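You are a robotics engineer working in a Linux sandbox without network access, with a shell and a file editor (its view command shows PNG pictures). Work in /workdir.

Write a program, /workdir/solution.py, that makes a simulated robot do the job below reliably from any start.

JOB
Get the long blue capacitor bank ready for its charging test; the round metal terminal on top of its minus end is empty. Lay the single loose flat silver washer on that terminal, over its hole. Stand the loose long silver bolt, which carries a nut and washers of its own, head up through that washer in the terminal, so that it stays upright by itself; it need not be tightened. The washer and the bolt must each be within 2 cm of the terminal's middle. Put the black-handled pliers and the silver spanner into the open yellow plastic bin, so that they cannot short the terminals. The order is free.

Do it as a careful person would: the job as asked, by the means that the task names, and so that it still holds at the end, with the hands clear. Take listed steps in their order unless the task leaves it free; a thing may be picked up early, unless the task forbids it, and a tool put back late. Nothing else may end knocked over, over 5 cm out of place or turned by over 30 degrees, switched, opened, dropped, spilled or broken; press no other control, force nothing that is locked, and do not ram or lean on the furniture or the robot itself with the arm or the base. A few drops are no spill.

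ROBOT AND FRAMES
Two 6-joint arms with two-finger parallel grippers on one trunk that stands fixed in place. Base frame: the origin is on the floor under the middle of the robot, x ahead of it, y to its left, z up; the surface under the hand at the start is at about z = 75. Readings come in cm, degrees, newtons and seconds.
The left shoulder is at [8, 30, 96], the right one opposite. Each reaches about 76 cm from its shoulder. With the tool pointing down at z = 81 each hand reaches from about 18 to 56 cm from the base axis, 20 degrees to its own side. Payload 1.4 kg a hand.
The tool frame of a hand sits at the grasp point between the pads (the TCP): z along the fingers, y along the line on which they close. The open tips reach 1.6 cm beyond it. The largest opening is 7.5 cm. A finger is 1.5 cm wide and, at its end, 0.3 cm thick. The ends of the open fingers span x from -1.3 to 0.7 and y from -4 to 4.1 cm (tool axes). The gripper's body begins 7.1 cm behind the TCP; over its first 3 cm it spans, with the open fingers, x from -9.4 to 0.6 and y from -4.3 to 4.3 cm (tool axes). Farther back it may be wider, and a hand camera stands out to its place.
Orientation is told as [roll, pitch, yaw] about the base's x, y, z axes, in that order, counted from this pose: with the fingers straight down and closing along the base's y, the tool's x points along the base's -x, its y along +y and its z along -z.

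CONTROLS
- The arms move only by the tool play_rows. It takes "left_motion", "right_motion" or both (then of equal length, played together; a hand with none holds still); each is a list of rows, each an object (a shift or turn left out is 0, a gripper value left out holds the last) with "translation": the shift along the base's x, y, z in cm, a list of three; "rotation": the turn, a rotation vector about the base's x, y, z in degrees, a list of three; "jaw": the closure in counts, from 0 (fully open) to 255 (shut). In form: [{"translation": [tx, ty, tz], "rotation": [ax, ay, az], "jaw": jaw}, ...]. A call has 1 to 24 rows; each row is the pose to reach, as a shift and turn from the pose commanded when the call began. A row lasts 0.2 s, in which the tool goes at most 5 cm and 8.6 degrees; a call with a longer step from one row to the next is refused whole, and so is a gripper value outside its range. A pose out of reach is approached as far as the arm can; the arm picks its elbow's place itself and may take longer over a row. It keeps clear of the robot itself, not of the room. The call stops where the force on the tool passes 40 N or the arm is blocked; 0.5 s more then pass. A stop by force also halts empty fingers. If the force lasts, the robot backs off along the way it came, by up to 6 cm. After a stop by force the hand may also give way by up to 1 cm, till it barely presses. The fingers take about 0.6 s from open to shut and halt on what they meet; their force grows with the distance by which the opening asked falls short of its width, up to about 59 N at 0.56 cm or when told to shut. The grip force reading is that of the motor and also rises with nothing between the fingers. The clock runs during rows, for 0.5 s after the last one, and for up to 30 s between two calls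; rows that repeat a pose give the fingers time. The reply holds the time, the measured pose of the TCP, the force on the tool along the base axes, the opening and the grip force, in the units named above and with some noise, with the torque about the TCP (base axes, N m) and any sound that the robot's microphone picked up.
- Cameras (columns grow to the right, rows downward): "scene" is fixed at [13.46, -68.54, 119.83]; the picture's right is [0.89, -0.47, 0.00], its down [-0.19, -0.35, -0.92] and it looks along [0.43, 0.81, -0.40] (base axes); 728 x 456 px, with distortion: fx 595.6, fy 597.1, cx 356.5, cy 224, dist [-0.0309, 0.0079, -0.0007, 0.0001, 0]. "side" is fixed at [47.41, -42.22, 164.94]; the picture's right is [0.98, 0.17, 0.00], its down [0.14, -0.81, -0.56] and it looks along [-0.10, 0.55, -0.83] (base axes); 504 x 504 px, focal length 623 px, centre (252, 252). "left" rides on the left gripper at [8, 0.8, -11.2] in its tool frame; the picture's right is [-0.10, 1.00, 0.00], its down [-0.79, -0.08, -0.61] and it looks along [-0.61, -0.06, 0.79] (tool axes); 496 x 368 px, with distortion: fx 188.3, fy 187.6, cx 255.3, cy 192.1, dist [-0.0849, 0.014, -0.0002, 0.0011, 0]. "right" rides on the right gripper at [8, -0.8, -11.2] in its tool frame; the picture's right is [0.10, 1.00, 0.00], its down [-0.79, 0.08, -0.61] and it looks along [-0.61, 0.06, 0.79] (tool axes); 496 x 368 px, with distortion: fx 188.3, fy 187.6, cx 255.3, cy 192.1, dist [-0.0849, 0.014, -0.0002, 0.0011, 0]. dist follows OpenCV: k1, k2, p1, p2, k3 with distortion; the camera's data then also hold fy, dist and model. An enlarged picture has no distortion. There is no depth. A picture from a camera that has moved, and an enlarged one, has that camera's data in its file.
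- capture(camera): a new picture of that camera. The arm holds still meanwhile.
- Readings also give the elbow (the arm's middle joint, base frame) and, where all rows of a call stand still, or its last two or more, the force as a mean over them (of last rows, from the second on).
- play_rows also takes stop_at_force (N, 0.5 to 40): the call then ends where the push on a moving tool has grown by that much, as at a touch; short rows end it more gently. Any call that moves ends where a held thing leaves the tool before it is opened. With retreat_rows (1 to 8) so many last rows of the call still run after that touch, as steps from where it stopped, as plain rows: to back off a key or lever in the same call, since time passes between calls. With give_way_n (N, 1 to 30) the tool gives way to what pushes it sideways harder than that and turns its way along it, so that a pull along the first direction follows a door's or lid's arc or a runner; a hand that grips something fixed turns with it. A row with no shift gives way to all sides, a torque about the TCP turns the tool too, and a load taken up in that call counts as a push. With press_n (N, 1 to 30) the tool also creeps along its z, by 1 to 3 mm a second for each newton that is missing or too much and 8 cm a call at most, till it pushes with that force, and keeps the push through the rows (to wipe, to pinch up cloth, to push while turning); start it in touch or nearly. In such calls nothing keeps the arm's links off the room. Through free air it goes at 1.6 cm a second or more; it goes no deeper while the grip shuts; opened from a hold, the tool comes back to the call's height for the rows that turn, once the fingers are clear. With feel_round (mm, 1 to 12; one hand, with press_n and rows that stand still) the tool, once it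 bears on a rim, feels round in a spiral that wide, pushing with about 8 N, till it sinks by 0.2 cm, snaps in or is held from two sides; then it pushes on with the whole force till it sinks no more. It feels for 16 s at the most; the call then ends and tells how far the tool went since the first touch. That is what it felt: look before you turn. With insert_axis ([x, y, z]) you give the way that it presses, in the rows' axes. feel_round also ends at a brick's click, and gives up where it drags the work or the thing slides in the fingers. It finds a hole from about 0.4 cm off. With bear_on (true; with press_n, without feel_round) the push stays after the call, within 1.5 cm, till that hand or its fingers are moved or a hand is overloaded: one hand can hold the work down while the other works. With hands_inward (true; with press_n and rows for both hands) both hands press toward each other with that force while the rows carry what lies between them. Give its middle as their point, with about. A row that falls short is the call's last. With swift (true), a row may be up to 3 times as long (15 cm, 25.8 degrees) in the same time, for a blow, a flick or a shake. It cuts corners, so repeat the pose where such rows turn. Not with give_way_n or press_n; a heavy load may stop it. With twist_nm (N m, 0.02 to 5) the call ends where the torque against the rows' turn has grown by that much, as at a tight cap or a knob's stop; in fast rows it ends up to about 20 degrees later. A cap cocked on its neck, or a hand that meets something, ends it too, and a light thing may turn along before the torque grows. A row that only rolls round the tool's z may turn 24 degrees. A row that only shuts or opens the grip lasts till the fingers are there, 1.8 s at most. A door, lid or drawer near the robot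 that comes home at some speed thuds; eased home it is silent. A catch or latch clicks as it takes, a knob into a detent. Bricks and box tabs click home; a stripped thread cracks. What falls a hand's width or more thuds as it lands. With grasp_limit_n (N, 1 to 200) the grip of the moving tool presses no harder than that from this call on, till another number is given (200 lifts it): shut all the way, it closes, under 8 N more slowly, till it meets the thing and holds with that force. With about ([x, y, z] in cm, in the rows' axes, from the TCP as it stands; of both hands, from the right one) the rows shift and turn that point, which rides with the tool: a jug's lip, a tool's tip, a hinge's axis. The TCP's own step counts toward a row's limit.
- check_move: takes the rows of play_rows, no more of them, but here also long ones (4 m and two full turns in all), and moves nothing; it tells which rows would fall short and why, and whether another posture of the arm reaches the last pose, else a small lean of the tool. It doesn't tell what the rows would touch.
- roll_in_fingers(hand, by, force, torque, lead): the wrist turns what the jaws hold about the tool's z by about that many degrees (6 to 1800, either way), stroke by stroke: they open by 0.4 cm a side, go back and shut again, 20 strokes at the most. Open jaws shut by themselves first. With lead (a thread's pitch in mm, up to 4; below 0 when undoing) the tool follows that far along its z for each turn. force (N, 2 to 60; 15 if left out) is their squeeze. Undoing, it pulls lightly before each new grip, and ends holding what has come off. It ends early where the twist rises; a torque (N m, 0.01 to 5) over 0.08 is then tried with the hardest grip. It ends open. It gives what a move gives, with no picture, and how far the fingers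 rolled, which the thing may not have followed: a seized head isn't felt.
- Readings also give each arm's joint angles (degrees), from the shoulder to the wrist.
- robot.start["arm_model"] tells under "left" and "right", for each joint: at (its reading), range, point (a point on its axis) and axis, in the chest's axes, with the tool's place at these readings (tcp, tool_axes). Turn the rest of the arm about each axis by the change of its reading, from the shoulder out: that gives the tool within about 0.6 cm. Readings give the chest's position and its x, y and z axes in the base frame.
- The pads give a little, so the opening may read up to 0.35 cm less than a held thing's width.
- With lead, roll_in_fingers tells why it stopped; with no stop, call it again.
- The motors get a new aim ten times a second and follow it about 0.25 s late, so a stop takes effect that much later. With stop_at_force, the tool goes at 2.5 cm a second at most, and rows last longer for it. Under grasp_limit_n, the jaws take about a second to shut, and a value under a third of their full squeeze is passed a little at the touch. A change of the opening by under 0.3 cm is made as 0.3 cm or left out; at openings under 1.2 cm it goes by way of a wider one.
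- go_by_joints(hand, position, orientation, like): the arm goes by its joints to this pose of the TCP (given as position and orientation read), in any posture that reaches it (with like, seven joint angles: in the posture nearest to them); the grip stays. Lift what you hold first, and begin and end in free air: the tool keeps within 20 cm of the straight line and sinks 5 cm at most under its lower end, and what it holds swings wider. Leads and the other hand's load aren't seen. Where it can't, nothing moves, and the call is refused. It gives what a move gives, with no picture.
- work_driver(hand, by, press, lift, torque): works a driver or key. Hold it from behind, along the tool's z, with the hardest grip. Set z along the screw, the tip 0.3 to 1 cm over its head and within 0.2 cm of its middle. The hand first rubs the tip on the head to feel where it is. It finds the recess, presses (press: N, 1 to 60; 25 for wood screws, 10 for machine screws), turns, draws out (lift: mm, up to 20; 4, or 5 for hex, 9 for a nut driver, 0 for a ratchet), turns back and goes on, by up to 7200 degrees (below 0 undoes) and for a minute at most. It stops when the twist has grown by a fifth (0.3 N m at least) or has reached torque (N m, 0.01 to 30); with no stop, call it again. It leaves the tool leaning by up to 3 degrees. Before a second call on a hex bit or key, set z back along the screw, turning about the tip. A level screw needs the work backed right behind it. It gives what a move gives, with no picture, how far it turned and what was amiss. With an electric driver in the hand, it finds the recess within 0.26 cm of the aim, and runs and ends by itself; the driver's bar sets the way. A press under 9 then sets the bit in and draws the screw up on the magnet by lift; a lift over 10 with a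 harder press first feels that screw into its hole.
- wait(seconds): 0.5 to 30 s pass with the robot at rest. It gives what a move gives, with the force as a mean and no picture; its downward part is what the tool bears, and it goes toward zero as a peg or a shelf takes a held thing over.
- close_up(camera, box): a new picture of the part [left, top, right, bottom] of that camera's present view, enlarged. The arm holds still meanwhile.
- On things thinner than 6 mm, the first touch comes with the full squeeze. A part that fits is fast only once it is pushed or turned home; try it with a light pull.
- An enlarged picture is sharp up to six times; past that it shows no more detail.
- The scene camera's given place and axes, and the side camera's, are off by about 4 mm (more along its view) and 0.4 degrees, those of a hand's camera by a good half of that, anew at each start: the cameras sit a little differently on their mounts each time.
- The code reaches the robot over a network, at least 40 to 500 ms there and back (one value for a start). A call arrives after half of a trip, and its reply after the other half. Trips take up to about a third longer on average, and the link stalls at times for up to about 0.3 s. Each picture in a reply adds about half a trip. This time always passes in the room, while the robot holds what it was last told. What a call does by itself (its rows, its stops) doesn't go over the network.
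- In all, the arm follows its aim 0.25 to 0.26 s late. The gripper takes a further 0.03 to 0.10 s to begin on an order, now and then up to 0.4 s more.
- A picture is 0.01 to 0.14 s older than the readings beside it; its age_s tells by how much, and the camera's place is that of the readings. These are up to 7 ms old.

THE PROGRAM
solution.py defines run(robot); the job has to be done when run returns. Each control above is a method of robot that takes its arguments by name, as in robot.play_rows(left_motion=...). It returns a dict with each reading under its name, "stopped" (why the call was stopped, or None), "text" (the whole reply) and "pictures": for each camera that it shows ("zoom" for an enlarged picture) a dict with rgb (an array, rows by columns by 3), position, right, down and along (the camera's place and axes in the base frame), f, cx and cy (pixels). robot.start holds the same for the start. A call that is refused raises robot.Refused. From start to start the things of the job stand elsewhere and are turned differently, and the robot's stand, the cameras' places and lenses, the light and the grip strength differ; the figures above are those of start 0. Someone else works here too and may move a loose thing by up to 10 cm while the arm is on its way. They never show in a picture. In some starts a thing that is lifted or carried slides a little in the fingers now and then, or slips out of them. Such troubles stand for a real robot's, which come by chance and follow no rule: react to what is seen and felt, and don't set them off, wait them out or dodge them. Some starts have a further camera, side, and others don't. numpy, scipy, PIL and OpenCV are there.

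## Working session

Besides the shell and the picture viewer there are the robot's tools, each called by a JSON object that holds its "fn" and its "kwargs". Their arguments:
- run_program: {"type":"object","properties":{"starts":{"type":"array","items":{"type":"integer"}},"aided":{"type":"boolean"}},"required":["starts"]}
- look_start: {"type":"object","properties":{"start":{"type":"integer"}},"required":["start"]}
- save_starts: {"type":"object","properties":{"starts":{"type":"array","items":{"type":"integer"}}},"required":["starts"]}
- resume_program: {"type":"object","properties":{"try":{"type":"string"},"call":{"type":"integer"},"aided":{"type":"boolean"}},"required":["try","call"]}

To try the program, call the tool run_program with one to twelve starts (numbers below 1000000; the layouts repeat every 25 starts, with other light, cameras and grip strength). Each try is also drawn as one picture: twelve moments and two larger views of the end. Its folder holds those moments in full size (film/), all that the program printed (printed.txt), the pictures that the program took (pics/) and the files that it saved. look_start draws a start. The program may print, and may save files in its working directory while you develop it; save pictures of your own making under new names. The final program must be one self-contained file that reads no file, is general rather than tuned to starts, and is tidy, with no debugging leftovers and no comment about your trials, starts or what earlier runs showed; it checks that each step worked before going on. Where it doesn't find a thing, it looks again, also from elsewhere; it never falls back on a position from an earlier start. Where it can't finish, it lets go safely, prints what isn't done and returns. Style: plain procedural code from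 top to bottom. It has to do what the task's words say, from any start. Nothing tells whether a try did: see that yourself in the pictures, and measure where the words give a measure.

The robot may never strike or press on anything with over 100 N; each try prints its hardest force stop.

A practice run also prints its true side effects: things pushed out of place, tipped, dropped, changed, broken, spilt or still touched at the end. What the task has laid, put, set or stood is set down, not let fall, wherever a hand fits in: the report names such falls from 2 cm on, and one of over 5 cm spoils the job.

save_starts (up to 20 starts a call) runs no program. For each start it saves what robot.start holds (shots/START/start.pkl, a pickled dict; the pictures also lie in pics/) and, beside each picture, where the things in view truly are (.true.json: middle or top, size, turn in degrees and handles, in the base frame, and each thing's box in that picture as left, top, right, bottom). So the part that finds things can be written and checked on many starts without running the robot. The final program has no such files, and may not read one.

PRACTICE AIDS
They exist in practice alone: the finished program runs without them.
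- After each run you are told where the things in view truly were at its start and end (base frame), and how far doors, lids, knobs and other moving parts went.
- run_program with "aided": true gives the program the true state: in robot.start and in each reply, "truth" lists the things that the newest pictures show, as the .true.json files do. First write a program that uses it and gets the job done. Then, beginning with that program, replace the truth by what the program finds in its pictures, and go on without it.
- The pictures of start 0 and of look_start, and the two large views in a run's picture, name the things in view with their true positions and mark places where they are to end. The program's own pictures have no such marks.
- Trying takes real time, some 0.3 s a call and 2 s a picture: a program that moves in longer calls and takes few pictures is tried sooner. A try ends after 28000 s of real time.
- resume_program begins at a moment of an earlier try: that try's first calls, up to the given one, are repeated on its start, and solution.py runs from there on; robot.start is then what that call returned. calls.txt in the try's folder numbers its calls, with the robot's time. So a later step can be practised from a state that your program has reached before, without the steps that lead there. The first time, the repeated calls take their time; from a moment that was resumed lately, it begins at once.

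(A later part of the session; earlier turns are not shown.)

```bash
cd /workdir && sed -n 1,520p solution.py
```

```text
"""Washer and bolt onto the bank's empty terminal; pliers and spanner into the bin.

Lengths are in cm and angles in degrees. A pose is a pair (position, rotation matrix), or a
pair of arrays of them. Poses are true ones, in the base frame, unless they are called "read".
"""
from contextlib import suppress
from types import SimpleNamespace

import cv2
import numpy as np
from scipy.optimize import least_squares
from scipy.spatial.transform import Rotation

UP = np.array([0.0, 0.0, 1.0])
TOOL_DOWN = np.diag([-1.0, 1.0, -1.0])
JOINTS = [0, 1, 3, 4, 5, 6]                                 # the third reading is a dummy
JOINT_LAG = np.array([0.17, 0.6, 0.35, 0.4, 0.3, 0.3])      # how far friction holds a joint back
JOINT_STIFFNESS = np.array([140, 140, 140, 17, 17, 17])     # N cm for each degree
FULL_OPENING = 7.5
TIP = np.array([0.48, 0.0, 1.6])                            # the fingertips' corner toward the camera, tool frame
BENCH = 75.0
CRUISE = 101.0                                              # at this height a hand and its load clear everything
WASHER_HEIGHT = 0.25
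TERMINAL = np.array([16.8, 0.0, 14.3])                      # from the middle of the bank's foot


class Failed(Exception):
    """A step could not be done."""


class NoWay(Failed):
    """No pose was found for something; nothing has moved."""


class Slipped(Failed):
    """A thing is not, or no longer, in the fingers."""


# ---------------------------------------------------------------- geometry

def turn(vector):
    return cv2.Rodrigues(np.radians(np.asarray(vector, float)))[0]


def turn_vector(rotation):
    return Rotation.from_matrix(rotation).as_rotvec(degrees=True)


def stacked(*parts):
    return np.stack(np.broadcast_arrays(*parts), axis=-1).astype(float)


def swung(yaw, pitch=0.0, roll=0.0):
    return Rotation.from_euler("ZYX", stacked(yaw, -pitch, roll), degrees=True).as_matrix()


def attitude(yaw, pitch=0.0, roll=0.0):
    """Tool rotation; with pitch the fingers lean from straight down toward the heading yaw."""
    return swung(yaw, pitch, roll) @ TOOL_DOWN


def heading(yaw):
    return np.array([np.cos(np.radians(yaw)), np.sin(np.radians(yaw)), 0.0])


def bearing(vector):
    return np.degrees(np.arctan2(vector[1], vector[0]))


def unit(vector):
    return vector / np.linalg.norm(vector, axis=-1, keepdims=True)


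def nearest_rotation(columns):
    u, _, v = np.linalg.svd(np.array(columns, float).T)
    return u @ v


def compose(outer, inner):
    return outer[0] + (outer[1] @ inner[0][..., None])[..., 0], outer[1] @ inner[1]


def invert(pose):
    back = pose[1].swapaxes(-1, -2)
    return -(back @ pose[0][..., None])[..., 0], back


def placed(pose, points):
    return pose[0][..., None, :] + np.asarray(points, float) @ pose[1].swapaxes(-1, -2)


def by_tip(point, rotation):
    """The tool pose that has the fingertips at a point."""
    return point - rotation @ TIP, rotation


def lifted(pose, rise):
    return pose[0] + rise * UP, pose[1]


def turned(pose, centre, angle):
    """The pose turned about the plumb line through a centre."""
    rotation = swung(angle)
    return centre + (pose[0] - centre) @ rotation.T, rotation @ pose[1]


def between(start, end, step, swing):
    """Poses from start (left out) to end on a straight line."""
    shift, vector = end[0] - start[0], turn_vector(end[1] @ start[1].T)
    count = int(max(np.linalg.norm(shift) / step, np.linalg.norm(vector) / swing)) + 1
    return [(start[0] + shift * k / count, turn(vector * k / count) @ start[1])
            for k in range(1, count + 1)]


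# ---------------------------------------------------------------- arms

def make_hand(robot, name):
    start = robot.start
    model = start["arm_model"][name]
    chest, axes = np.array(start["chest position"]), nearest_rotation(start["chest axes"])
    hand = SimpleNamespace(
        robot=robot, name=name, side=1 if name == "left" else -1, reading=start,
        home=np.array(model["at"])[JOINTS], limits=np.array(model["range"])[JOINTS],
        pivots=np.array(model["point"])[JOINTS] @ axes.T + chest,
        axes=unit(np.array(model["axis"])[JOINTS] @ axes.T),
        tcp=axes @ model["tcp"] + chest, tool=axes @ nearest_rotation(model["tool_axes"]),
        zeros=np.zeros(6), offsets=np.zeros(6), sag=np.zeros(6), base_shift=np.zeros(3),
        mount_shift=np.zeros(3), mount_turn=np.eye(3), load=None)
    wrist = hand.pivots[5] + hand.axes[5] * ((hand.pivots[4] - hand.pivots[5]) @ hand.axes[5])
    hand.wrist = hand.tool.T @ (wrist - hand.tcp)
    hand.links = np.linalg.norm(np.diff([*hand.pivots[1:4], wrist], axis=0), axis=1)
    hand.zeros = hand.home - inverse(hand, (hand.tcp, hand.tool))
    hand.limits[2, 0] = hand.zeros[2] + 12                  # short of a straight elbow
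    hand.aim = position, rotation = read_pose(hand)
    picture = start["pictures"][name]
    hand.lens = {key: picture[key] for key in ("f", "fy", "cx", "cy", "dist")}
    hand.frame = picture["rgb"].shape[1::-1]
    hand.camera = (rotation.T @ (picture["position"] - position), rotation.T @ picture_axes(picture))
    return hand


def read_pose(hand):
    angles = hand.reading[hand.name + "_orientation"]
    return (np.array(hand.reading[hand.name + "_position"], float),
            Rotation.from_euler("xyz", angles, degrees=True).as_matrix() @ TOOL_DOWN)


def read_joints(hand):
    return np.array(hand.reading[hand.name + "_joint angles"])[JOINTS]


def opening(hand):
    return hand.reading[hand.name + "_width"]


def forward(hand, joints):
    """Tool pose, and each joint's pivot and axis, at these joint angles."""
    rotation, shift, pivots, axes = np.eye(3), np.zeros(3), [], []
    for pivot, axis, angle in zip(hand.pivots, hand.axes, joints - hand.home):
        pivots.append(rotation @ pivot + shift)
        axes.append(rotation @ axis)
        rotation = rotation @ turn(axis * angle)
        shift = pivots[-1] - rotation @ pivot
    return rotation @ hand.tcp + shift, rotation @ hand.tool, np.array(pivots), np.array(axes)


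def inverse(hand, pose):
    """Joint angles for a pose, whatever their limits."""
    position, rotation = pose
    upper, fore, short = hand.links
    x, y, z = np.moveaxis(position + rotation @ hand.wrist - hand.pivots[0], -1, 0)
    swing = np.arctan2(y, x)
    outward, across = ((rotation[..., :2, :] * stacked(np.cos(angle), np.sin(angle))[..., None]).sum(-2)
                       for angle in (swing, swing + np.pi / 2))
    lean = np.arctan2(outward[..., 2], -rotation[..., 2, 2])
    shoulder = hand.pivots[1] - hand.pivots[0]
    out = np.hypot(x, y) - np.hypot(*shoulder[:2]) - short * np.sin(lean)
    up = z - shoulder[2] + short * np.cos(lean)
    bend = np.arccos(np.clip((out ** 2 + up ** 2 - upper ** 2 - fore ** 2) / (2 * upper * fore), -1, 1))
    lift = np.arctan2(out, up) - np.arctan2(fore * np.sin(bend), upper + fore * np.cos(bend))
    return hand.zeros + np.degrees(stacked(
        -hand.side * swing, lift, bend, -lean - lift - bend,
        hand.side * np.arcsin(across[..., 2]), -hand.side * np.arctan2(across[..., 0], across[..., 1])))


def pose_error(hand, joints):
    """Shift and turn from the read pose of the tool to its true pose at these joint readings."""
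    position, rotation, pivots, axes = forward(hand, joints)
    hand_weight = position + rotation @ [-4.4, 0, -14]
    load = np.cross(hand_weight - pivots, axes)[:, 2] / 40
    true_position, true_rotation = forward(hand, joints + hand.offsets + hand.sag * load)[:2]
    return true_position + hand.base_shift - position, true_rotation @ rotation.T


def to_true(hand, pose, joints):
    shift, rotation = pose_error(hand, joints)
    return pose[0] + shift, rotation @ pose[1]


def rough_joints(hand, pose):
    """The joint readings, within a degree, at which the tool truly has a pose."""
    return inverse(hand, (pose[0] - hand.base_shift, pose[1])) - hand.offsets


def to_read(hand, pose):
    """The read pose at which the tool truly has this pose."""
    joints = rough_joints(hand, pose)
    for _ in range(2):
        shift, rotation = pose_error(hand, joints)
        read = (pose[0] - shift, rotation.T @ pose[1])
        joints = inverse(hand, read)
    return read


def reach_margin(hand, pose):
    """Degrees left to the nearest joint limit at a pose; negative where it is out of reach.

    The last degrees of a straightening elbow add little reach, so they count for less.
    """
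    joints = rough_joints(hand, pose)
    return np.minimum((joints - hand.limits[:, 0]) / [1, 1, 3, 1, 1, 1], hand.limits[:, 1] - joints).min(-1)


def raised(hand, pose, rise):
    """The pose higher up, leaned away from the shoulder as far as wrist and elbow need it there."""
    position = pose[0] + rise * UP
    across = unit(np.cross(position - hand.pivots[0], UP))
    lean = np.zeros_like(across[..., :1])
    for step in (16, 16, 8, 4, 2, 1, 0.5, 0):
        rotation = Rotation.from_rotvec(across * (lean + step), degrees=True).as_matrix() @ pose[1]
        joints = rough_joints(hand, (position, rotation))
        short = (joints[..., 3:4] > hand.limits[3, 1] - 5) | (joints[..., 2:3] < hand.limits[2, 0] + 8)
        lean += step * short
    return position, rotation


def tool_pose(hand):
    return to_true(hand, read_pose(hand), read_joints(hand))


def aimed_pose(hand):
    return to_true(hand, hand.aim, inverse(hand, hand.aim))


def hold_here(hand):
    """Makes the pose that the arm has got to its aim."""
    hand.aim, name = read_pose(hand), hand.name
    with suppress(hand.robot.Refused):
        hand.reading = hand.robot.go_by_joints(
            hand=name, position=hand.reading[name + "_position"], orientation=hand.reading[name + "_orientation"],
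            like=hand.reading[name + "_joint angles"])


def play(hand, poses, jaw=None, **options):
    """Sends read poses as rows."""
    for first in range(0, len(poses), 24):
        rows = [{"translation": (position - hand.aim[0]).tolist(),
                 "rotation": turn_vector(rotation @ hand.aim[1].T).tolist(),
                 **({} if jaw is None else {"jaw": jaw})}
                for position, rotation in poses[first:first + 24]]
        try:
            hand.reading = hand.robot.play_rows(**{hand.name + "_motion": rows}, **options)
        except hand.robot.Refused as reason:
            raise Failed(f"a move of the {hand.name} arm was refused: {reason}")
        reason = hand.reading["stopped"]
        if reason:
            hand.aim = read_pose(hand)
            raise (Slipped if "left the tool" in reason else Failed)(reason)
        if "out of reach" in hand.reading["text"]:
            hold_here(hand)
            raise Failed(f"the {hand.name} arm fell short of a pose")
        hand.aim = poses[first + len(rows) - 1]


def move(hand, *waypoints, step=3.0):
    """Goes on straight lines through true poses. In slow moves each joint is led by as much as it lags."""
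    poses = [hand.aim]
    for waypoint in waypoints:
        if reach_margin(hand, waypoint) < -1:
            raise NoWay(f"a pose is out of the {hand.name} arm's reach")
        poses += between(poses[-1], to_read(hand, waypoint), step, min(7.0, 4 * step))
    rows = poses[1:]
    if step <= 1:
        joints = np.array([inverse(hand, pose) for pose in poses])
        leads = JOINT_LAG * np.clip(np.diff(joints, axis=0) / (0.07 * step), -1, 1)
        rows = [forward(hand, angles)[:2] for angles in joints[1:] + leads]
        rows += rows[-1:]
    play(hand, rows + poses[-1:])


def climb(hand, pose, height):
    """Poses from this one straight up to a height."""
    rise = max(height - pose[0][2], 0)
    return [pose] + [raised(hand, pose, part) for part in np.linspace(0, rise, int(np.ceil(rise / 2.5)) + 1)[1:]]


def travel(hand, goal, height=CRUISE, step=3.0):
    """Goes up to a height, across by the joints, and down to the goal."""
    up, down = climb(hand, aimed_pose(hand), height), climb(hand, goal, height)[::-1]
    across = [forward(hand, joints)[:2] for joints in np.linspace(inverse(hand, up[-1]), inverse(hand, down[0]), 6)]
    across = [raised(hand, pose, max(height - pose[0][2], 0)) for pose in across[1:-1]]
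    move(hand, *up[1:], *across, *down, step=step)


def come_to_rest(hand):
    for _ in range(8):
        before = read_pose(hand)[0]
        hand.reading = hand.robot.wait(seconds=0.5)
        if np.linalg.norm(read_pose(hand)[0] - before) < 0.04:
            return


def settle(hand, pose, point=TIP, tolerance=(0.06, 0.12), tries=6):
    """Goes to a pose and nudges the joints past their friction till a point of the tool is in its place.

    The tolerances are sideways and in height. Returns what is left of the way.
    """
    move(hand, pose, step=1.0)
    read, push, before = hand.aim, JOINT_LAG, None
    goal = inverse(hand, read)
    for attempt in range(tries + 1):
        position, rotation = read_pose(hand)
        left = read[0] + read[1] @ point - position - rotation @ point
        if attempt == tries or (np.hypot(*left[:2]) < tolerance[0] and abs(left[2]) < tolerance[1]):
            return left
        behind = goal - inverse(hand, (position, rotation))
        if attempt:
            stuck = (behind * before > 0) & (np.abs(behind) > 0.08)
            push = np.clip(push * np.where(stuck, 1.2, 0.85), 0.6 * JOINT_LAG, 2 * JOINT_LAG)
        before = behind
        beyond = forward(hand, goal + np.sign(behind) * push * (np.abs(behind) > 0.08))[:2]
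        play(hand, between(read, beyond, 1.0, 3.0) + [beyond, read])


def bear_down(hand, force):
    """Leans the fingertips on what they touch. The joints are bent so that nothing pushes sideways."""
    joints = inverse(hand, hand.aim)
    position, rotation, pivots, axes = forward(hand, joints)
    levers = np.cross(position + rotation @ TIP - pivots, axes)[:, 2]
    with suppress(Slipped):
        play(hand, between(hand.aim, forward(hand, joints + force * levers / JOINT_STIFFNESS)[:2], 0.5, 1.0))


def set_jaw(hand, width, force=200):
    """Opens or shuts the fingers to a width, pressing no harder than the force."""
    jaw = int(round(255 * (1 - width / FULL_OPENING)))
    play(hand, [hand.aim] * 4, jaw=jaw, grasp_limit_n=force)
    return opening(hand)


# ---------------------------------------------------------------- cameras

def picture_axes(picture):
    return nearest_rotation([picture["right"], picture["down"], picture["along"]])


def make_view(picture):
    return SimpleNamespace(
        rgb=picture["rgb"], position=np.array(picture["position"], float), axes=picture_axes(picture),
        focal=np.array([picture["f"], picture.get("fy", picture["f"])]),
        centre=np.array([picture["cx"], picture["cy"]]) - 0.5, dist=np.array(picture.get("dist", np.zeros(5))),
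        hand=None)


def camera_pose(hand, tool):
    mount = TIP + hand.mount_turn @ (hand.camera[0] + hand.mount_shift - TIP)
    return tool[0] + tool[1] @ mount, tool[1] @ hand.mount_turn @ hand.camera[1]


def place_view(view):
    """Gives a hand camera's view the true poses of the tool and of the camera."""
    view.tool = to_true(view.hand, view.read, view.joints)
    view.position, view.axes = camera_pose(view.hand, view.tool)


def hand_view(hand, picture):
    view = make_view(picture)
    rotation = view.axes @ hand.camera[1].T
    view.hand, view.joints, view.opening = hand, read_joints(hand), opening(hand)
    view.read = (view.position - rotation @ hand.camera[0], rotation)
    place_view(view)
    return view


def look(hand, target=None, radius=0.0):
    """A picture from the hand's camera: the whole view, or enlarged to a radius round a target."""
    come_to_rest(hand)
    if target is None:
        return hand_view(hand, hand.robot.capture(camera=hand.name)["pictures"][hand.name])
    position, axes = camera_pose(hand, tool_pose(hand))
    whole = SimpleNamespace(
        position=position, axes=axes, focal=np.array([hand.lens["f"], hand.lens["fy"]]),
        centre=np.array([hand.lens["cx"], hand.lens["cy"]]), dist=np.array(hand.lens["dist"]))
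    frame = np.array(hand.frame, float)
    height = hand.lens["f"] * radius / np.linalg.norm(target - whole.position)
    half = frame / frame[1] * np.clip(height, frame[1] / 12, frame[1] / 2.05)
    middle = np.clip(project(whole, target), half, frame - half)
    box = [int(round(edge)) for edge in (*(middle - half), *(middle + half))]
    return hand_view(hand, hand.robot.close_up(camera=hand.name, box=box)["pictures"]["zoom"])


def project(view, points):
    """Pixels of points; those behind the camera or far outside its view land far off the picture."""
    local = (points - view.position) @ view.axes
    plane = local[..., :2] / np.maximum(local[..., 2:], 1e-3)
    if view.dist.any():
        k1, k2, p1, p2 = view.dist[:4]
        plane = np.clip(plane, -3, 3)
        x, y = plane[..., 0], plane[..., 1]
        r2 = x * x + y * y
        gain = 1 + k1 * r2 + k2 * r2 * r2
        plane = np.stack([x * gain + 2 * p1 * x * y + p2 * (r2 + 2 * x * x),
                          y * gain + 2 * p2 * x * y + p1 * (r2 + 2 * y * y)], axis=-1)
    return np.clip(plane * view.focal + view.centre, -9999, 9999)


def sight_lines(view, pixels):
    """Directions of pixels in the camera's own axes, scaled to a depth of one."""
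    plane = (np.asarray(pixels, float).reshape(-1, 1, 2) - view.centre) / view.focal
    plane = cv2.undistortPointsIter(plane, np.eye(3), view.dist, None, None, (3, 30, 1e-9))
    return np.c_[plane.reshape(-1, 2), np.ones(len(plane))]


# ---------------------------------------------------------------- calibration

# Finger sections in the tool frame: z, x of the edge away from the camera, thickness.
FINGER = np.array([[1.6, -0.62, 0.3], [0.2, -1.8, 0.55], [-1.8, -3.6, 1.2], [-3.7, -5.8, 1.9], [-5.5, -9.2, 2.6]])


def own_hand_mask(view):
    """255 where a hand camera sees the room, 0 where it sees its own gripper."""
    mask = np.full(view.rgb.shape[:2], 255, np.uint8)
    if view.hand is None:
        return mask
    parts = [[(x, y, z) for x in (-9.4, 0.6) for y in (-6.0, 6.0) for z in (-6.3, -10.5)],
             [(x, y, z) for x in (-7.5, -1.0) for y in (-3.5, 3.5) for z in (-10.0, -17.0)]]
    for side in (-1, 1):
        corners = [[(x, side * (view.opening / 2 + y), z) for x in (back, TIP[0] + 0.04) for y in (-0.04, thick + 0.05)]
                   for z, back, thick in FINGER + [0.04, 0, 0]]
        parts += [upper + lower for upper, lower in zip(corners, corners[1:])]
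    for part in parts:
        pixels = project(view, view.tool[0] + np.array(part) @ view.tool[1].T)
        cv2.fillConvexPoly(mask, cv2.convexHull(np.int32(pixels)), 0)
    return cv2.erode(mask, np.ones((5, 5), np.uint8))


def feature_matches(views):
    """Rows of: both views' numbers, both sight lines, and the match's uncertainty in pixels."""
    sift, features, rows = cv2.SIFT_create(contrastThreshold=0.02, enable_precise_upscale=True), [], []
    for view in views:
        grey = (255 * (cv2.cvtColor(view.rgb, cv2.COLOR_RGB2GRAY) / 255) ** 0.6).astype(np.uint8)
        points, words = sift.detectAndCompute(grey, own_hand_mask(view))
        features.append((sight_lines(view, [point.pt for point in points]),
                         np.sqrt(words / words.sum(1, keepdims=True)), np.array([point.size for point in points])))
    for i, (lines_i, words_i, sizes_i) in enumerate(features):
        for j, (lines_j, words_j, sizes_j) in enumerate(features[:i]):
            likeness = words_i @ words_j.T
            best, ranked = likeness.argmax(1), np.sort(likeness, axis=1)
            clear = 1 - ranked[:, -1] < 0.5 * (1 - ranked[:, -2])
            a = np.flatnonzero(clear & (likeness.argmax(0)[best] == np.arange(len(best))))
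            if len(a) >= 12:
                b = best[a]
                rows.append(np.c_[[i] * len(a), [j] * len(a), lines_i[a], lines_j[b],
                                  0.3 + 0.025 * (sizes_i[a] + sizes_j[b])])
    return np.vstack(rows) if rows else np.zeros((0, 9))


def calibrate(hands, views):
    """Finds the joint offsets, sag and camera mounts with which the views' sight lines meet."""
    matches = feature_matches(views)
    first, second = matches[:, 0].astype(int), matches[:, 1].astype(int)

    def apply(values):
        for hand, own in zip(hands, values.reshape(len(hands), -1)):
            hand.offsets = own[:6] * [0.5, 0.7, 0.8, 3, 3, 3]
            hand.sag = np.r_[0, [0.42, 0.78, 2.3, 1.6] + own[6:10] * [0.15, 0.3, 0.5, 0.4], 0]
            hand.mount_turn = turn(0.2 * own[10:13])
            hand.base_shift = np.zeros(3)
            hand.base_shift = 0.25 * own[13:16] - pose_error(hand, hand.home)[0]
        for view in views:
            place_view(view)

    def misses(values):
        apply(values)
        positions, axes = np.array([view.position for view in views]), np.array([view.axes for view in views])
        a = np.einsum("nij,nj->ni", axes[first], matches[:, 2:5])
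        b = np.einsum("nij,nj->ni", axes[second], matches[:, 5:8])
        base = positions[second] - positions[first]
        across_a, across_b = np.cross(base, a), np.cross(base, b)
        spread = np.sqrt((across_a ** 2).sum(1) + (across_b ** 2).sum(1))
        return (across_a * b).sum(1) / spread * views[0].focal[0] / matches[:, 8]

    def residuals(values, scale):
        miss = misses(values)
        return np.r_[np.sign(miss) * scale * np.sqrt(np.log1p((miss / scale) ** 2)) / 2, values]

    values = np.zeros(16 * len(hands))
    for scale, tolerance in ((10, 1e-2), (3, 1e-3), (1, 1e-5)):
        values = least_squares(residuals, values, args=(scale,), ftol=tolerance).x
    met = np.abs(misses(values)) < 1.5
    owner = np.array([hands.index(view.hand) for view in views])
    return [int((met & (owner[first] == k) & (owner[second] == k)).sum()) for k in range(len(hands))]


# Survey poses of the left hand (x, y, z, yaw, pitch, roll); the right hand's are mirrored.
SURVEY = [(30, 30, 100, 0, 0, 0), (30, 19, 100, -10, 0, 0), (27, 7, 100, -25, 3, 0), (32, 12, 100, -55, 8, 0),
          (37, 19, 101, -30, 14, 10), (44, 18, 99, -15, 36, 0), (43, 7, 102, -15, 26, -8), (37, 9, 100, 18, 15, 0),
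          (32, 14, 100, 45, 8, 0), (26, 22, 98, 12, 14, 0)]


def survey(hand, rise):
    """Pictures of the bench from many sides. On the way, measures where the camera sits on the hand."""
    side, views, tips = hand.side, [], []
    for number, (x, y, z, yaw, pitch, roll) in enumerate(SURVEY):
        pose = np.array([x, side * y, z], float), attitude(side * yaw, pitch, side * roll)
        move(hand, raised(hand, pose, rise), step=4.0)
        views.append(look(hand))
        if number in (2, 5, 6):
            tips.append(look(hand, views[-1].tool[0], 4.0))
    shift, share = fit_outline(tips, fingertip_outline, np.zeros(3), [0.25] * 3,
```

```bash
cd /workdir && sed -n 520,1040p solution.py
```

```text
    shift, share = fit_outline(tips, fingertip_outline, np.zeros(3), [0.25] * 3,
                               lambda view: np.ones(view.rgb.shape[:2]))
    if share < 0.4:
        raise Failed(f"the {hand.name} camera does not show the fingertips")
    hand.mount_shift = hand.mount_shift + shift
    park(hand)
    return views


def park(hand):
    travel(hand, (np.array([28.0, hand.side * 32, CRUISE]), attitude(0, 10)), step=4.0)
    set_jaw(hand, FULL_OPENING)


# ---------------------------------------------------------------- outlines

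def edge_field(rgb, blur=1.2):
    """For each pixel, how clear an edge is there, as a vector at twice the angle of its normal."""
    shade = cv2.GaussianBlur(np.sqrt(rgb.astype(np.float32) + 4), (0, 0), blur)
    dx, dy = cv2.Sobel(shade, cv2.CV_32F, 1, 0), cv2.Sobel(shade, cv2.CV_32F, 0, 1)
    field = np.dstack([(dx * dx - dy * dy).sum(2), 2 * (dx * dy).sum(2)])
    strength = np.sqrt(np.linalg.norm(field, axis=2)) + 1e-4
    ridge = cv2.morphologyEx(strength, cv2.MORPH_TOPHAT, np.ones((9, 9), np.uint8)) + 1e-4
    peak = cv2.dilate(ridge, np.ones((5, 5), np.uint8))
    grain = max(np.percentile(strength, 40), 0.15)
    return field * ((ridge / strength) ** 2 / (peak * np.hypot(peak, 8 * grain)))[..., None]


def strokes(*lines):
    """The short strokes, as pairs of points, that make up some lines of points."""
    return np.concatenate([np.stack([line[:-1], line[1:]], axis=1) for line in lines])


def polyline(corners, counts):
    corners = np.array(corners, float)
    legs = zip(corners, corners[1:], np.resize(counts, len(corners) - 1))
    return np.vstack([np.linspace(a, b, count, endpoint=False) for a, b, count in legs] + [corners[-1:]])


def arc(view, centre, axis, radius, start=-180, end=180):
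    """Part of a circle; its angles count from the side that faces the camera."""
    across = unit(np.cross(axis, view.position - centre))
    angles = np.radians(np.linspace(start, end, (end - start) // 8 + 1))[:, None]
    return centre + radius * (np.cos(angles) * np.cross(across, axis) + np.sin(angles) * across)


def flanks(view, start, end, radius, count):
    """The two lines that bound a rod in a view."""
    across = radius * unit(np.cross(end - start, view.position - start))
    return [np.linspace(start, end, count) + side * across for side in (-1, 1)]


def outline_pixels(view, outline):
    """Middles of an outline's strokes in a view, and their normals in the form of an edge field.

    Strokes that look very short there count for less.
    """
    ends = project(view, outline)
    x, y = (ends[:, 1] - ends[:, 0] + 1e-6).T
    weights = np.minimum(np.hypot(x, y), 8)
    return ends.mean(1), np.c_[y * y - x * x, -2 * x * y] * (weights / weights.mean() / (x * x + y * y))[:, None]


def sample(field, pixels):
    return cv2.remap(field, np.float32(pixels), None, cv2.INTER_LINEAR)


def fit_outline(views, outline, start, spread, window=own_hand_mask):
    """Searches round the start for the values with which outline(values, view) lies on the views' edges.

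    Only edges inside window(view) count. Returns the values, and the share of the outline there that finds an edge.
    """
    random = np.random.default_rng(0)
    masks = [np.float32(window(view) > 0) for view in views]
    fields = [edge_field(view.rgb) * mask[..., None] for view, mask in zip(views, masks)]
    start, steps = np.array(start, float), np.diag(np.array(spread, float))
    crowd, leader = random.normal(size=(12000, len(start))), np.zeros(len(start))
    for blur in (3.0, 2.5, 2.0, 1.5, 1.0, 0.7, 0.4, 0.2):
        scores, stiffness = -0.001 * (crowd ** 2).sum(1), 4 * np.eye(len(start))
        for view, field in zip(views, fields):
            values = start + leader @ steps
            pixels, normals = outline_pixels(view, outline(values, view))
            nudged = np.array([project(view, outline(values + step / 10, view)).mean(1) for step in steps])
            slopes = (nudged - pixels) * 10
            soft = cv2.GaussianBlur(field, (0, 0), blur) * np.hypot(1, blur / 1.2) if blur > 0.8 else field
            found = sample(soft, pixels + np.tensordot(crowd - leader, slopes, 1))
            scores += found.reshape(len(crowd), -1) @ normals.ravel() / len(pixels) / len(views)
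            angles = np.arctan2(normals[:, 1], normals[:, 0]) / 2
            across = slopes[..., 0] * np.cos(angles) + slopes[..., 1] * np.sin(angles)
            stiffness += across @ across.T / len(pixels) / len(views) / blur ** 2
        best = crowd[np.argsort(-scores)[:30]]
        leader = best[0]
        crowd = np.repeat(best, 80, axis=0)
        crowd += random.multivariate_normal(0 * leader, np.linalg.inv(stiffness), len(crowd))
        crowd[::80] = best
    values, found, seen = start + np.median(best, axis=0) @ steps, 0, 0
    for view, field, mask in zip(views, fields, masks):
        pixels, normals = outline_pixels(view, outline(values, view))
        found += (sample(field, pixels[None])[0] * normals).sum()
        seen += max(sample(mask, pixels[None])[0] @ np.hypot(*normals.T), len(pixels) / 3)
    return values, found / seen


# ---------------------------------------------------------------- things

def fingertip_outline(shift, view):
    lines = [polyline([(0.47, 0.31, 1.45), (0.48, 0.53, 0.2)], 16), polyline([(0.48, 0.12, 1.6), (0.48, 0.23, 1.6)], 6),
             polyline([(0.2, 0.01, 1.58), (-0.62, 0.01, 1.6), (-1.38, 0.0, 0.7)], 8)]
    lines = [(line + [0, view.opening / 2, 0]) * [1, side, 1] for line in lines for side in (-1, 1)]
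    return view.tool[0] + (strokes(*lines) - shift) @ view.tool[1].T


# A thing's place is given by seven values: its origin, the two slopes of its upright axis, its heading
# and its state: by how much the pliers' handles are pressed together, or 1 for a spanner on its back.

def values_pose(values):
    axis = unit(np.r_[values[3:5], 1.0])
    ahead = unit(np.cross(heading(values[5] + 90), axis))
    return values[:3], np.c_[ahead, np.cross(axis, ahead), axis]


def pose_values(pose, state):
    position, rotation = pose
    return np.r_[position, rotation[:2, 2] / rotation[2, 2], bearing(rotation[:, 0]), state]


def mirrored(*lines):
    return [line * [1, side, 1] for line in lines for side in (-1, 1)]


def washer_outline(values, view):
    """The origin is the middle of its top face."""
    top, axis = values[:3], values_pose(values)[1][:, 2]
    rounded, low = top - 0.025 * axis, top - WASHER_HEIGHT * axis
    return strokes(arc(view, top, axis, 1.174, 88, 272), arc(view, rounded, axis, 1.171, -72, 72),
                   arc(view, low, axis, 1.187, -88, 88), arc(view, top, axis, 0.613, -88, 88),
                   arc(view, rounded, axis, 0.626, 112, 248), arc(view, low, axis, 0.616, 132, 228))


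def terminal_outline(values, view):
    """The origin is the mouth of its hole."""
    top, axis = values[:3], values_pose(values)[1][:, 2]
    return strokes(arc(view, top, axis, 1.033, -96, 96), arc(view, top, axis, 1.04, 96, 264),
                   arc(view, top - 0.062 * axis, axis, 1.101, -96, 96),
                   arc(view, top, axis, 0.41, -88, 88), arc(view, top, axis, 0.4, 92, 268))


def hole_outline(mouth, view):
    return strokes(arc(view, mouth, UP, 0.4))


def washer_window(top, view):
    """Where a view shows what lies under the hole of a level washer."""
    masks = [cv2.fillConvexPoly(np.zeros(view.rgb.shape[:2], np.uint8), np.int32(project(view, rim).round()), 1)
             for rim in (arc(view, top - depth * UP, UP, 0.56) for depth in (0, WASHER_HEIGHT))]
    return masks[0] & masks[1]


def bolt_outline(values, view):
    """The origin is its tip. The outline has its big washer, its shank, its flange and its head."""
    tip, axis = values[:3], values_pose(values)[1][:, 2]
    rims = [(0.92, 1.36, -136, 136), (0.66, 1.36, -48, 48), (6.16, 0.88, -96, 96), (6.7, 0.66, 120, 240)]
    return strokes(*(arc(view, tip + along * axis, axis, *size) for along, *size in rims),
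                   *flanks(view, tip + 2.4 * axis, tip + 4.8 * axis, 0.38, 12))


# The bolt's own frame in that of the fallen bolt, which rests on its big washer and its flange.
LYING = np.array([3.44, 0.0, 0.31]), turn([0, -95.2, 0])


def fallen_bolt_outline(values, view):
    """The origin is midway between its big washer and its flange; it heads toward its tip."""
    tip, rotation = compose(values_pose(values), LYING)
    axis = rotation[:, 2]
    rods = [(0.05, 0.55, 0.38, 4), (1.3, 1.85, 0.7, 4), (2.1, 5.8, 0.38, 22), (6.3, 6.75, 0.68, 4)]
    rims = [(0.66, 1.36, -160, 160), (0.92, 1.36, -104, 104), (6.1, 0.88, -96, 96), (6.75, 0.66, -88, 88)]
    sides = [line for start, end, *size in rods for line in flanks(view, tip + start * axis, tip + end * axis, *size)]
    return strokes(*sides, *(arc(view, tip + along * axis, axis, *size) for along, *size in rims))


def ring(x, z, radius, start=-180, end=180):
    return np.array([[x, 0, z] + radius * heading(angle) for angle in range(start, end + 1, 15)])


PLIERS_HALF = strokes(
    polyline([(4.85, -0.5, 0.22), (4.2, -0.82, 0.22), (3.2, -1.12, 0.23), (1.75, -1.26, 0.38), (0.6, -1.23, 0.44)], 4),
    polyline([(-0.7, 1.2, 0.25), (-1.8, 1.12, 0.35), (-2.85, 1.51, 0.07), (-3.7, 1.9, 0.03), (-5.7, 2.61, 0.08),
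              (-7.7, 3.08, 0.08), (-9.2, 3.2, 0), (-10.7, 3.13, -0.08), (-11.37, 2.73, -0.2), (-11.47, 2.12, -0.1),
              (-10.7, 1.82, -0.13), (-9.2, 1.96, 0), (-7.7, 1.85, 0.09), (-5.7, 1.39, 0), (-3.7, 0.78, -0.15),
              (-3.05, 0.6, 0), (-1.25, 0.29, 0.2)], 4), ring(0, 0.5, 1.15, 90, 180), ring(0, 0.5, 0.5, 0, 180))
SPANNER_LINES = strokes(
    *mirrored(polyline([(-6.2, 0.66, 0), (-4.5, 0.58, 0), (0, 0.6, 0), (3, 0.68, 0), (4.7, 0.72, 0), (6, 0.89, 0)], 6)),
    ring(-7.55, 0.37, 1.02), ring(-7.55, 0.37, 0.72), ring(7.42, 0.1, 1.45, 75, 300) + [0, 0.18, 0],
    polyline([(8.3, 1.12, 0.1), (6.98, 0.8, 0.1), (6.85, 0, 0.1), (7.3, -0.56, 0.1), (8.65, -0.18, 0.1)], [5, 3, 3, 5]))
BIN_LINES = strokes(*mirrored(
    polyline([(11.5, 0, 6.9), (11.5, 6, 6.9), (11.5, 6, 12.5), (11.5, 7.2, 12.5), (-11.5, 7.2, 12.5), (-11.5, 0, 12.5)],
             [8, 8, 2, 24, 8]),
    polyline([(11.2, 0, 0), (11.2, 6.9, 0), (-11.2, 6.9, 0), (-11.2, 0, 0)], [4, 12, 4])))


def pliers_outline(values, view):
    """The origin is their pivot; they head toward their jaws."""
    return placed(values_pose(values), np.concatenate(mirrored(PLIERS_HALF @ turn([0, 0, values[6] / 2]).T)))


def spanner_outline(values, view):
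    """The origin is the middle of its shank; it heads toward its open end."""
    face = 1 - 2 * values[6]
    return placed(values_pose(values), SPANNER_LINES * [1, face, face])


def bin_outline(values, view):
    """The origin is the middle of its foot; it heads toward its low front."""
    return placed(values_pose(values), BIN_LINES)


# ---------------------------------------------------------------- searching the bench

PLAN_CORNER, PLAN_SIZE = np.array([16.0, -50.0]), (58, 115)     # the part of the bench that is searched


def plan_pixels(view, height, scale):
    """Where the cells of a plan of the bench, at a height, lie in a view."""
    cells = np.moveaxis(np.mgrid[:PLAN_SIZE[0] + 1, :PLAN_SIZE[1] + 1], 0, -1) + PLAN_CORNER
    pixels = np.float32(project(view, np.dstack([cells, np.full(cells.shape[:2], height)])))
    rows, columns = np.float32(np.mgrid[:PLAN_SIZE[0] * scale, :PLAN_SIZE[1] * scale] / scale)
    return cv2.remap(pixels, columns, rows, cv2.INTER_LINEAR)


def yellow(rgb):
    red, green, blue = np.moveaxis(cv2.blur(rgb, (3, 3)) + 2.0, -1, 0)
    return (blue < 0.5 * green) & (green > 0.4 * red + 1.2 * np.minimum(blue, 0.2 * red)) & (green < 1.15 * red)


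def blue(rgb):
    red, green, blue = np.moveaxis(cv2.blur(rgb, (3, 3)) + 2.0, -1, 0)
    return (blue > 1.3 * red) & (blue > 1.15 * green)


def footprint(views, colour, size):
    """The likeliest place of an upright block of a colour and size, as (score, values)."""
    layers = [np.dstack([colour(view.rgb) * own_hand_mask(view), own_hand_mask(view)]) for view in views]
    solid = 1.0
    for level in np.linspace(1.0, size[2] - 1.0, 4):
        votes = sum(sample(layer, plan_pixels(view, BENCH + level, 2)) / 255 for view, layer in zip(views, layers))
        solid = np.minimum(solid, votes[..., 0] / (votes[..., 1] + 0.5))
    cells, places = np.moveaxis(np.mgrid[-46:47, -46:47], 0, -1) / 2, []
    for angle in range(0, 180, 2):
        outside = (np.abs(cells @ turn([0, 0, angle])[:2, :2]) - np.array(size[:2]) / 2).max(2)
        body, margin = np.clip(0.5 - 2 * outside, 0, 1), (outside > 0.5) & (outside < 3)
        stencil = body / body.sum() - margin / margin.sum()
        scores = cv2.filter2D(solid ** 2, -1, stencil, borderType=cv2.BORDER_REPLICATE)
        cell = np.unravel_index(scores.argmax(), scores.shape)
        places.append((scores[cell], np.r_[np.array(cell) / 2 + PLAN_CORNER, BENCH, 0, 0, angle, 0]))
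    return max(places, key=lambda place: place[0])


def plan_edges(views, height, scale):
    """The edges that the views agree on in a level plane."""
    total, weights = 0, 0.5
    for view in views:
        pixels = plan_pixels(view, height, scale)
        weight = sample(np.float32(cv2.erode(own_hand_mask(view), None, borderValue=0) > 0), pixels)
        detail = np.abs(np.linalg.det(np.stack(np.gradient(pixels, axis=(0, 1)), axis=-1)))
        weight *= np.minimum(detail, 1.5)
        if height < BENCH + 3:
            weight *= 1 - sample(np.float32(yellow(view.rgb) | blue(view.rgb)), pixels)
        total = total + edge_field(sample(view.rgb, pixels), 0.8) * weight[..., None]
        weights = weights + weight
    return cv2.GaussianBlur(total / weights[..., None], (0, 0), 0.8)


def search(views, thing, floor, near=None, scale=6):
    """The likeliest places, the best first, of a thing that rests at the height of a floor, maybe near a spot."""
    if not views:
        return []
    overhead = SimpleNamespace(position=np.array([-300.0, 0.0, 1000.0]))
    disc = cv2.getStructuringElement(cv2.MORPH_ELLIPSE, (9, 9))
    fields, best, best_heading = {}, -1, 0
    for angle in thing.headings:
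        lines = thing.outline(np.array([0, 0, thing.height, 0, 0, angle, 0], float), overhead)
        lines = lines[np.abs(unit(lines[:, 0] - lines[:, 1])[:, 2]) < 0.35]
        x, y = (lines[:, 1, :2] - lines[:, 0, :2]).T
        normals = np.c_[x * x - y * y, -2 * x * y] / np.hypot(x, y)[:, None]
        levels, scores = np.round(lines[:, 0, 2] / 3), 0
        for level in set(levels):
            own = levels == level
            if level not in fields:
                field = plan_edges(views, floor + lines[own, :, 2].mean(), scale)
                fields[level] = *cv2.split(field), (field ** 2).sum(2)
            half = int(np.abs(lines[own, :, :2]).max() * scale) + scale
            stencil = np.zeros((2 * half + 1, 2 * half + 1, 3), np.float32)
            cells = np.rint(np.linspace(*lines[own, :, :2].swapaxes(0, 1), 9)[1::2] * scale).astype(int) + half
            np.add.at(stencil[..., :2], (cells[..., 0], cells[..., 1]), normals[own] / 4)
            stencil[..., 2] = cv2.dilate(np.float32(stencil.any(2)), disc)
            sums = [cv2.filter2D(fields[level][k], -1, stencil[..., k]) for k in range(3)]
            scores += (sums[0] + sums[1]) / np.sqrt(sums[2] / stencil[..., 2].sum() + 0.05 ** 2)
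        scores /= np.hypot(x, y).sum()
        best_heading, best = np.where(scores > best, angle, best_heading), np.maximum(scores, best)
    if near is not None:
        away = np.moveaxis(np.indices(best.shape), 0, -1) / scale + PLAN_CORNER - near[:2]
        best = best * np.exp(-(away ** 2).sum(2) / 30 ** 2)
    peaks = np.argwhere(best == cv2.dilate(best, np.ones((2 * scale + 1,) * 2, np.uint8)))
    return [np.r_[np.array(cell) / scale + PLAN_CORNER, floor + thing.height, 0, 0, best_heading[cell], 0]
            for cell in sorted(map(tuple, peaks), key=lambda cell: -best[cell])[:16]]


# ---------------------------------------------------------------- room to move

def spaced(*corners):
    """Points along a line through some corners, less than a centimetre apart."""
    return polyline(corners, np.int32(np.linalg.norm(np.diff(corners, axis=0), axis=1) / 0.9) + 1)


def rectangle(back, front, half_width, z):
    return spaced(*[(x, y * half_width, z) for x, y in ((back, -1), (front, -1), (front, 1), (back, 1), (back, -1))])


def hand_points(width):
    """Points on the edges of the gripper and its camera, all but the fingertips."""
    z, back, thick = FINGER[1:].T
    finger = spaced(*stacked(back, width / 2 + thick, z), *stacked(TIP[0], width / 2 + thick, z)[::-1])
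    upright = spaced((-9.4, 4.3, -6.5), (-9.4, 4.3, -9.3), (-9.4, 3.0, -12.4), (-7.3, 3.0, -15.0))
    camera = [spaced((7.2, y, -12.5), (8.7, y, -11.0), (10.2, y, -12.5)) for y in (-1.9, 0.0, 1.9)]
    return np.vstack([*mirrored(finger, upright), rectangle(-9.4, 0.6, 4.3, -6.5), rectangle(-9.4, 0.6, 4.3, -9.3)[::2],
                      spaced((-1.4, 0, -12.7), (8.0, 0, -12.7)), *camera])


def obstacles(room, without=None):
    """Boxes, as a pose with the low and the high corner, round the robot's body and the tall things on the bench."""
    boxes = [(values_pose(thing.values), *box) for thing in (room.body, room.bank, room.bin, room.bolt)
             if thing is not without and thing.values is not None for box in thing.solids]
    return [(invert(pose), np.add(low, high) / 2, np.subtract(high, low) / 2) for pose, low, high in boxes]


def clearance(points, boxes):
    """The least distance from the points to the boxes; negative where one is inside."""
    gaps = []
    for back, middle, half in boxes:
        beyond = np.abs(points @ back[1].T + (back[0] - middle)) - half
        gaps.append(np.sqrt((np.maximum(beyond, 0) ** 2).sum(-1).min(-1)) + np.minimum(beyond.max(-1).min(-1), 0))
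    return np.min(gaps, axis=0)


def tightness(hand, pose, points, boxes):
    """About 1 where the points pass an obstacle by 1 cm or a joint is 4 degrees from its limit; less is better."""
    gaps = stacked(clearance(placed(pose, points), boxes), reach_margin(hand, pose) / 4)
    wrist = (rough_joints(hand, pose)[..., 4:] - hand.zeros[4:]) / [60, 200]
    return np.exp((1 - np.maximum(gaps, -2)) / 0.4).sum(-1) + (wrist ** 2).sum(-1)


def choose(cost, ranges):
    """The values with the least cost, by several random searches side by side, and that cost.

    Each range is: lowest, highest, preferred value, and the departure from it that costs 1.
    """
    random = np.random.default_rng(0)
    low, high, preferred, slack = np.array(ranges, float).T
    count = 4 * np.count_nonzero(high > low)
    trials = random.uniform(low, high, (count, 60, len(low)))
    for spread in np.geomspace(0.25, 0.01, count // 2 + 4):
        costs = cost(np.vstack(trials).T).reshape(count, -1) + (((trials - preferred) / slack) ** 2).sum(2)
        best = trials[np.arange(count), costs.argmin(1)]
        steps = random.normal(size=(count, 16, len(low))) * (random.random((count, 16, len(low))) < 0.5)
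        trials = np.clip(best[:, None] + spread * (high - low) * steps, low, high)
        trials[:, 0] = best
    values = best[costs.min(1).argmin()]
    return values, cost(values[:, None])[0]


def vantage(hand, room, spots, swing=0.0):
    """A pose high up from which the hand's camera has a free view of some spots. It points at the first."""
    def pose(values):
        rotation = attitude(bearing(spot - hand.pivots[0]) + values[0], values[1])
        along = rotation[..., 2]
        return spot + along * (max(CRUISE, spot[2] + 9) - spot[2]) / along[..., 2:], rotation

    def cost(values):
        lens = compose(pose(values), hand.camera)[0]
        hidden = [clearance(np.linspace(point + 0.5 * UP, lens, 40, axis=1)[:, 3:], boxes) < 0.6 for point in spots]
        return tightness(hand, pose(values), hand_points(FULL_OPENING), boxes) + 4 * np.mean(hidden, axis=0)

    spot, boxes = spots[0], obstacles(room)
    values, tight = choose(cost, [(-100, 100, swing, 40), (-15, 50, 0, 30)])
    if tight > 9:
        raise NoWay(f"the {hand.name} hand cannot look there")
    return pose(values)


def grip_pose(thing, values):
    """The tool's pose in a thing's frame, for a shift along the thing, a yaw, a pitch, a roll and a skew."""
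    shift, yaw, pitch, roll, skew = values
    yaw = np.round(yaw / thing.symmetry) * thing.symmetry + skew
    behind = thing.behind * swung(yaw)[..., 0]
    return by_tip(stacked(shift, 0, thing.grip_height) - behind, attitude(yaw, pitch, roll))


def rest_pose(thing, values):
    """A thing's pose on its target, for the place of its middle, the gap under it, a yaw, a pitch and a roll."""
    x, y, gap, yaw, pitch, roll = values
    lengthwise = np.round(yaw / 180) * 180
    rotation = swung(lengthwise + (yaw - lengthwise) * thing.slant / 90, pitch, roll)
    middle = rotation @ thing.middle
    position = stacked(x - middle[..., 0], y - middle[..., 1],
                       thing.target.floor + gap - (rotation[..., 2, :] @ thing.hull.T).min(-1))
    return compose(values_pose(thing.target.values), (position, rotation))


def rest_tightness(hand, room, thing, grip, values):
    """How tight it is where a thing is set down and on the way there, and how far it has left to sink."""
    rest, boxes = rest_pose(thing, values), obstacles(room, thing)
    pose = compose(rest, grip)
    points, load = hand_points(thing.opening), placed(invert(grip), thing.hull)
    points = np.concatenate([np.broadcast_to(points, load.shape[:-2] + points.shape), load], axis=-2)
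    lowest = rest_pose(thing, np.array(thing.rests)[:, 2])
    sink = (placed(rest, [thing.middle]) - placed(lowest, [thing.middle]))[..., 0, 2]
    later = turned(pose, rest[0], -thing.stroke) if thing.stroke else raised(hand, pose, 9)
    return ((sink / 1.3) ** 4 + tightness(hand, pose, points, boxes)
            + 0.3 * sum(tightness(hand, other, points, boxes) for other in (raised(hand, pose, 4), later)))


def plan_grip(hand, room, thing):
    """The grip with which there is room both to take a thing and to set it down.

    Also gives its skew: the fingers turn the thing by that much as they shut.
    """
    def cost(values):
        pose = compose(values_pose(thing.values), grip_pose(thing, values[:5]))
        return (tightness(hand, pose, points, obstacles(room, thing))
                + rest_tightness(hand, room, thing, grip_pose(thing, (*values[:4], 0)), values[5:]))

    points = np.vstack([hand_points(thing.opening), spaced(hand.camera[0], TIP)[:-3]])
    values, tight = choose(cost, thing.grips + thing.rests)
    if tight > 10:
        raise NoWay(f"there is no room to take the {thing.name}")
    return grip_pose(thing, values[:5]), values[4]


def plan_rest(hand, room, thing):
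    """The tool's pose for setting the held thing down."""
    values, tight = choose(lambda values: rest_tightness(hand, room, thing, thing.grip, values), thing.rests)
    if tight > 12:
        raise NoWay(f"there is no room to set the {thing.name} down")
    return compose(rest_pose(thing, values), thing.grip)


# ---------------------------------------------------------------- what is known of the things

def make_thing(name, outline, hull, **known):
    """A thing's description, in its own frame.

    hull, solids: points round it, and boxes of it that the hand must keep out of.
    clear: the share of its outline that shows when it is truly there.
    twist, lean: how unsure its heading is, and its slopes on the bench and on the terminal.
    symmetry, grip_height, behind: the steps of yaw in which it can be taken, and where the fingertips go.
    opening, width: the fingers before the grip, and what they read in it.
    grips, rests: the ranges that choose() may use for grip_pose() and rest_pose().
    slant: how far from lengthwise it may lie on its target. stroke: how far it is turned there at a time.
    """
    low, high = hull.min(0), hull.max(0)
    usual = dict(middle=(low + high) / 2, height=-low[2], radius=np.linalg.norm(high - low) / 2 + 1.0,
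                 values=None, grip=None, taken_from=None, twist=0, lean=(0, 0), headings=[0], symmetry=1,
                 behind=0.0, flat=True, tolerance=(0.06, 0.12), slant=90, stroke=0)
    return SimpleNamespace(name=name, outline=outline, hull=hull, **(usual | known))


def block_points(back, front, half_width, low, high):
    return np.vstack([rectangle(back, front, half_width, z) for z in (low, high)])


def fixed(value=0):
    return value, value, value, 1


def make_room():
    any_yaw = (-210, 210, 0, 9999)
    upright_in_middle = [fixed(), fixed(), fixed(), any_yaw, fixed(), fixed()]
    room = SimpleNamespace(views=[], clear_spot=SimpleNamespace(values=None, floor=0.0))
    room.body = SimpleNamespace(values=np.zeros(7), solids=[
        ((0, -45, 0), (18.5, 45, 84)), ((0, -38, 84), (17, -22, 102)), ((0, 22, 84), (17, 38, 102))])
    room.bank = SimpleNamespace(values=None, solids=[
        ((-18.7, -3.1, 0), (18.7, 3.1, 13.4)), ((-18.3, -1.5, 0), (-15.3, 1.5, 19))])
    room.bin = make_thing(
        "bin", bin_outline, block_points(-11.5, 11.5, 7.2, 0, 12.3), clear=0.3, twist=3, floor=0.3,
        solids=[((-11.6, -7.3, 0), (-10.1, 7.3, 12.3)), ((11.1, -7.3, 0), (11.6, 7.3, 6.9)),
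                ((-11.6, 6.8, 0), (11.6, 7.3, 12.3)), ((-11.6, -7.3, 0), (11.6, -6.8, 12.3)),
                ((11.1, 5.9, 0), (11.6, 7.3, 12.3)), ((11.1, -7.3, 0), (11.6, -5.9, 12.3))])
    room.terminal = make_thing(
        "terminal", terminal_outline, block_points(-1.1, 1.1, 1.1, -0.8, 0), clear=0.4, floor=0.0)
    room.spanner = make_thing(
        "spanner", spanner_outline, block_points(-8.7, 8.7, 1.5, -0.4, 0.4),
        clear=0.32, twist=6, headings=range(0, 360, 4), target=room.bin, slant=25,
        symmetry=180, grip_height=0.05, tolerance=(0.2, 0.2), opening=3.2, width=(0.8, 1.8),
        grips=[(-4, 4, 0, 3), any_yaw, (0, 38, 8, 30), (-8, 8, 0, 6), (-10, 10, 0, 10)],
        rests=[(-2, 2, 0, 5), (-4.5, 4.5, 3.5, 3), (0, 1, 0, 0.5), any_yaw, (-9, 9, 0, 5), (-14, 14, 0, 20)])
    room.pliers = make_thing(
        "pliers", pliers_outline,
        np.vstack([block_points(-11.5, -4, 3.2, -0.6, 0.6), block_points(-4, 5, 1.3, -0.5, 0.5)]),
        clear=0.32, twist=6, headings=range(0, 360, 4), target=room.bin, slant=25,
        symmetry=180, grip_height=-0.15, tolerance=(0.2, 0.2), opening=4.0, width=(1.8, 3.2),
        grips=[fixed(-1.6), any_yaw, (0, 38, 8, 30), (-8, 8, 0, 8), (-14, 14, 0, 14)],
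        rests=[(-2, 2, 0, 5), (-2.5, 2.5, -1.5, 3), (0, 1.6, 0, 1.5), any_yaw, (-12, 12, 0, 9), (-8, 8, 0, 8)])
    room.washer = make_thing(
        "washer", washer_outline, block_points(-1.2, 1.2, 1.2, -WASHER_HEIGHT, 0),
        clear=0.36, lean=(0, 0.12), target=room.terminal,
        grip_height=0.2, opening=3.3, width=(2.1, 2.6),
        grips=[fixed(), any_yaw, (10, 38, 10, 15), fixed(), fixed()], rests=upright_in_middle)
    room.bolt = make_thing(
        "bolt", bolt_outline, block_points(-1.35, 1.35, 1.35, 0, 6.8), solids=[((-1.35, -1.35, 0), (1.35, 1.35, 6.8))],
        clear=0.38, lean=(0.03, 0.03), target=room.terminal, stroke=60, turned=0,
        grip_height=5.1, behind=0.4, flat=False, opening=3.2, width=(1.3, 2.1),
        grips=[fixed(), any_yaw, (10, 35, 10, 15), fixed(), fixed()], rests=upright_in_middle)
    spot = [(2, 8, 5.5, 2), (-3, 2, 0, 2), fixed()]
    stand_up = ([fixed(-2.3), fixed(), (38, 45, 45, 5), fixed(), fixed()], [*spot, any_yaw, fixed(-95.2), fixed()])
    lay_anew = ([(-0.6, 2.65, -0.6, 1.5), any_yaw, (0, 45, 20, 30), (-8, 8, 0, 8), (-14, 14, 0, 14)],
                [*spot, (-180, 180, 15, 60), fixed(), fixed()])
    room.fallen_bolt = make_thing(
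        "fallen bolt", fallen_bolt_outline, block_points(-3.4, 3.4, 1.36, -1.12, 1.6),
        clear=0.28, twist=12, headings=range(0, 360, 6), target=room.clear_spot, moves=[stand_up, lay_anew],
        symmetry=180, grip_height=-0.3, tolerance=(0.15, 0.2), opening=4.0, width=(0.4, 2.9))
    return room
```

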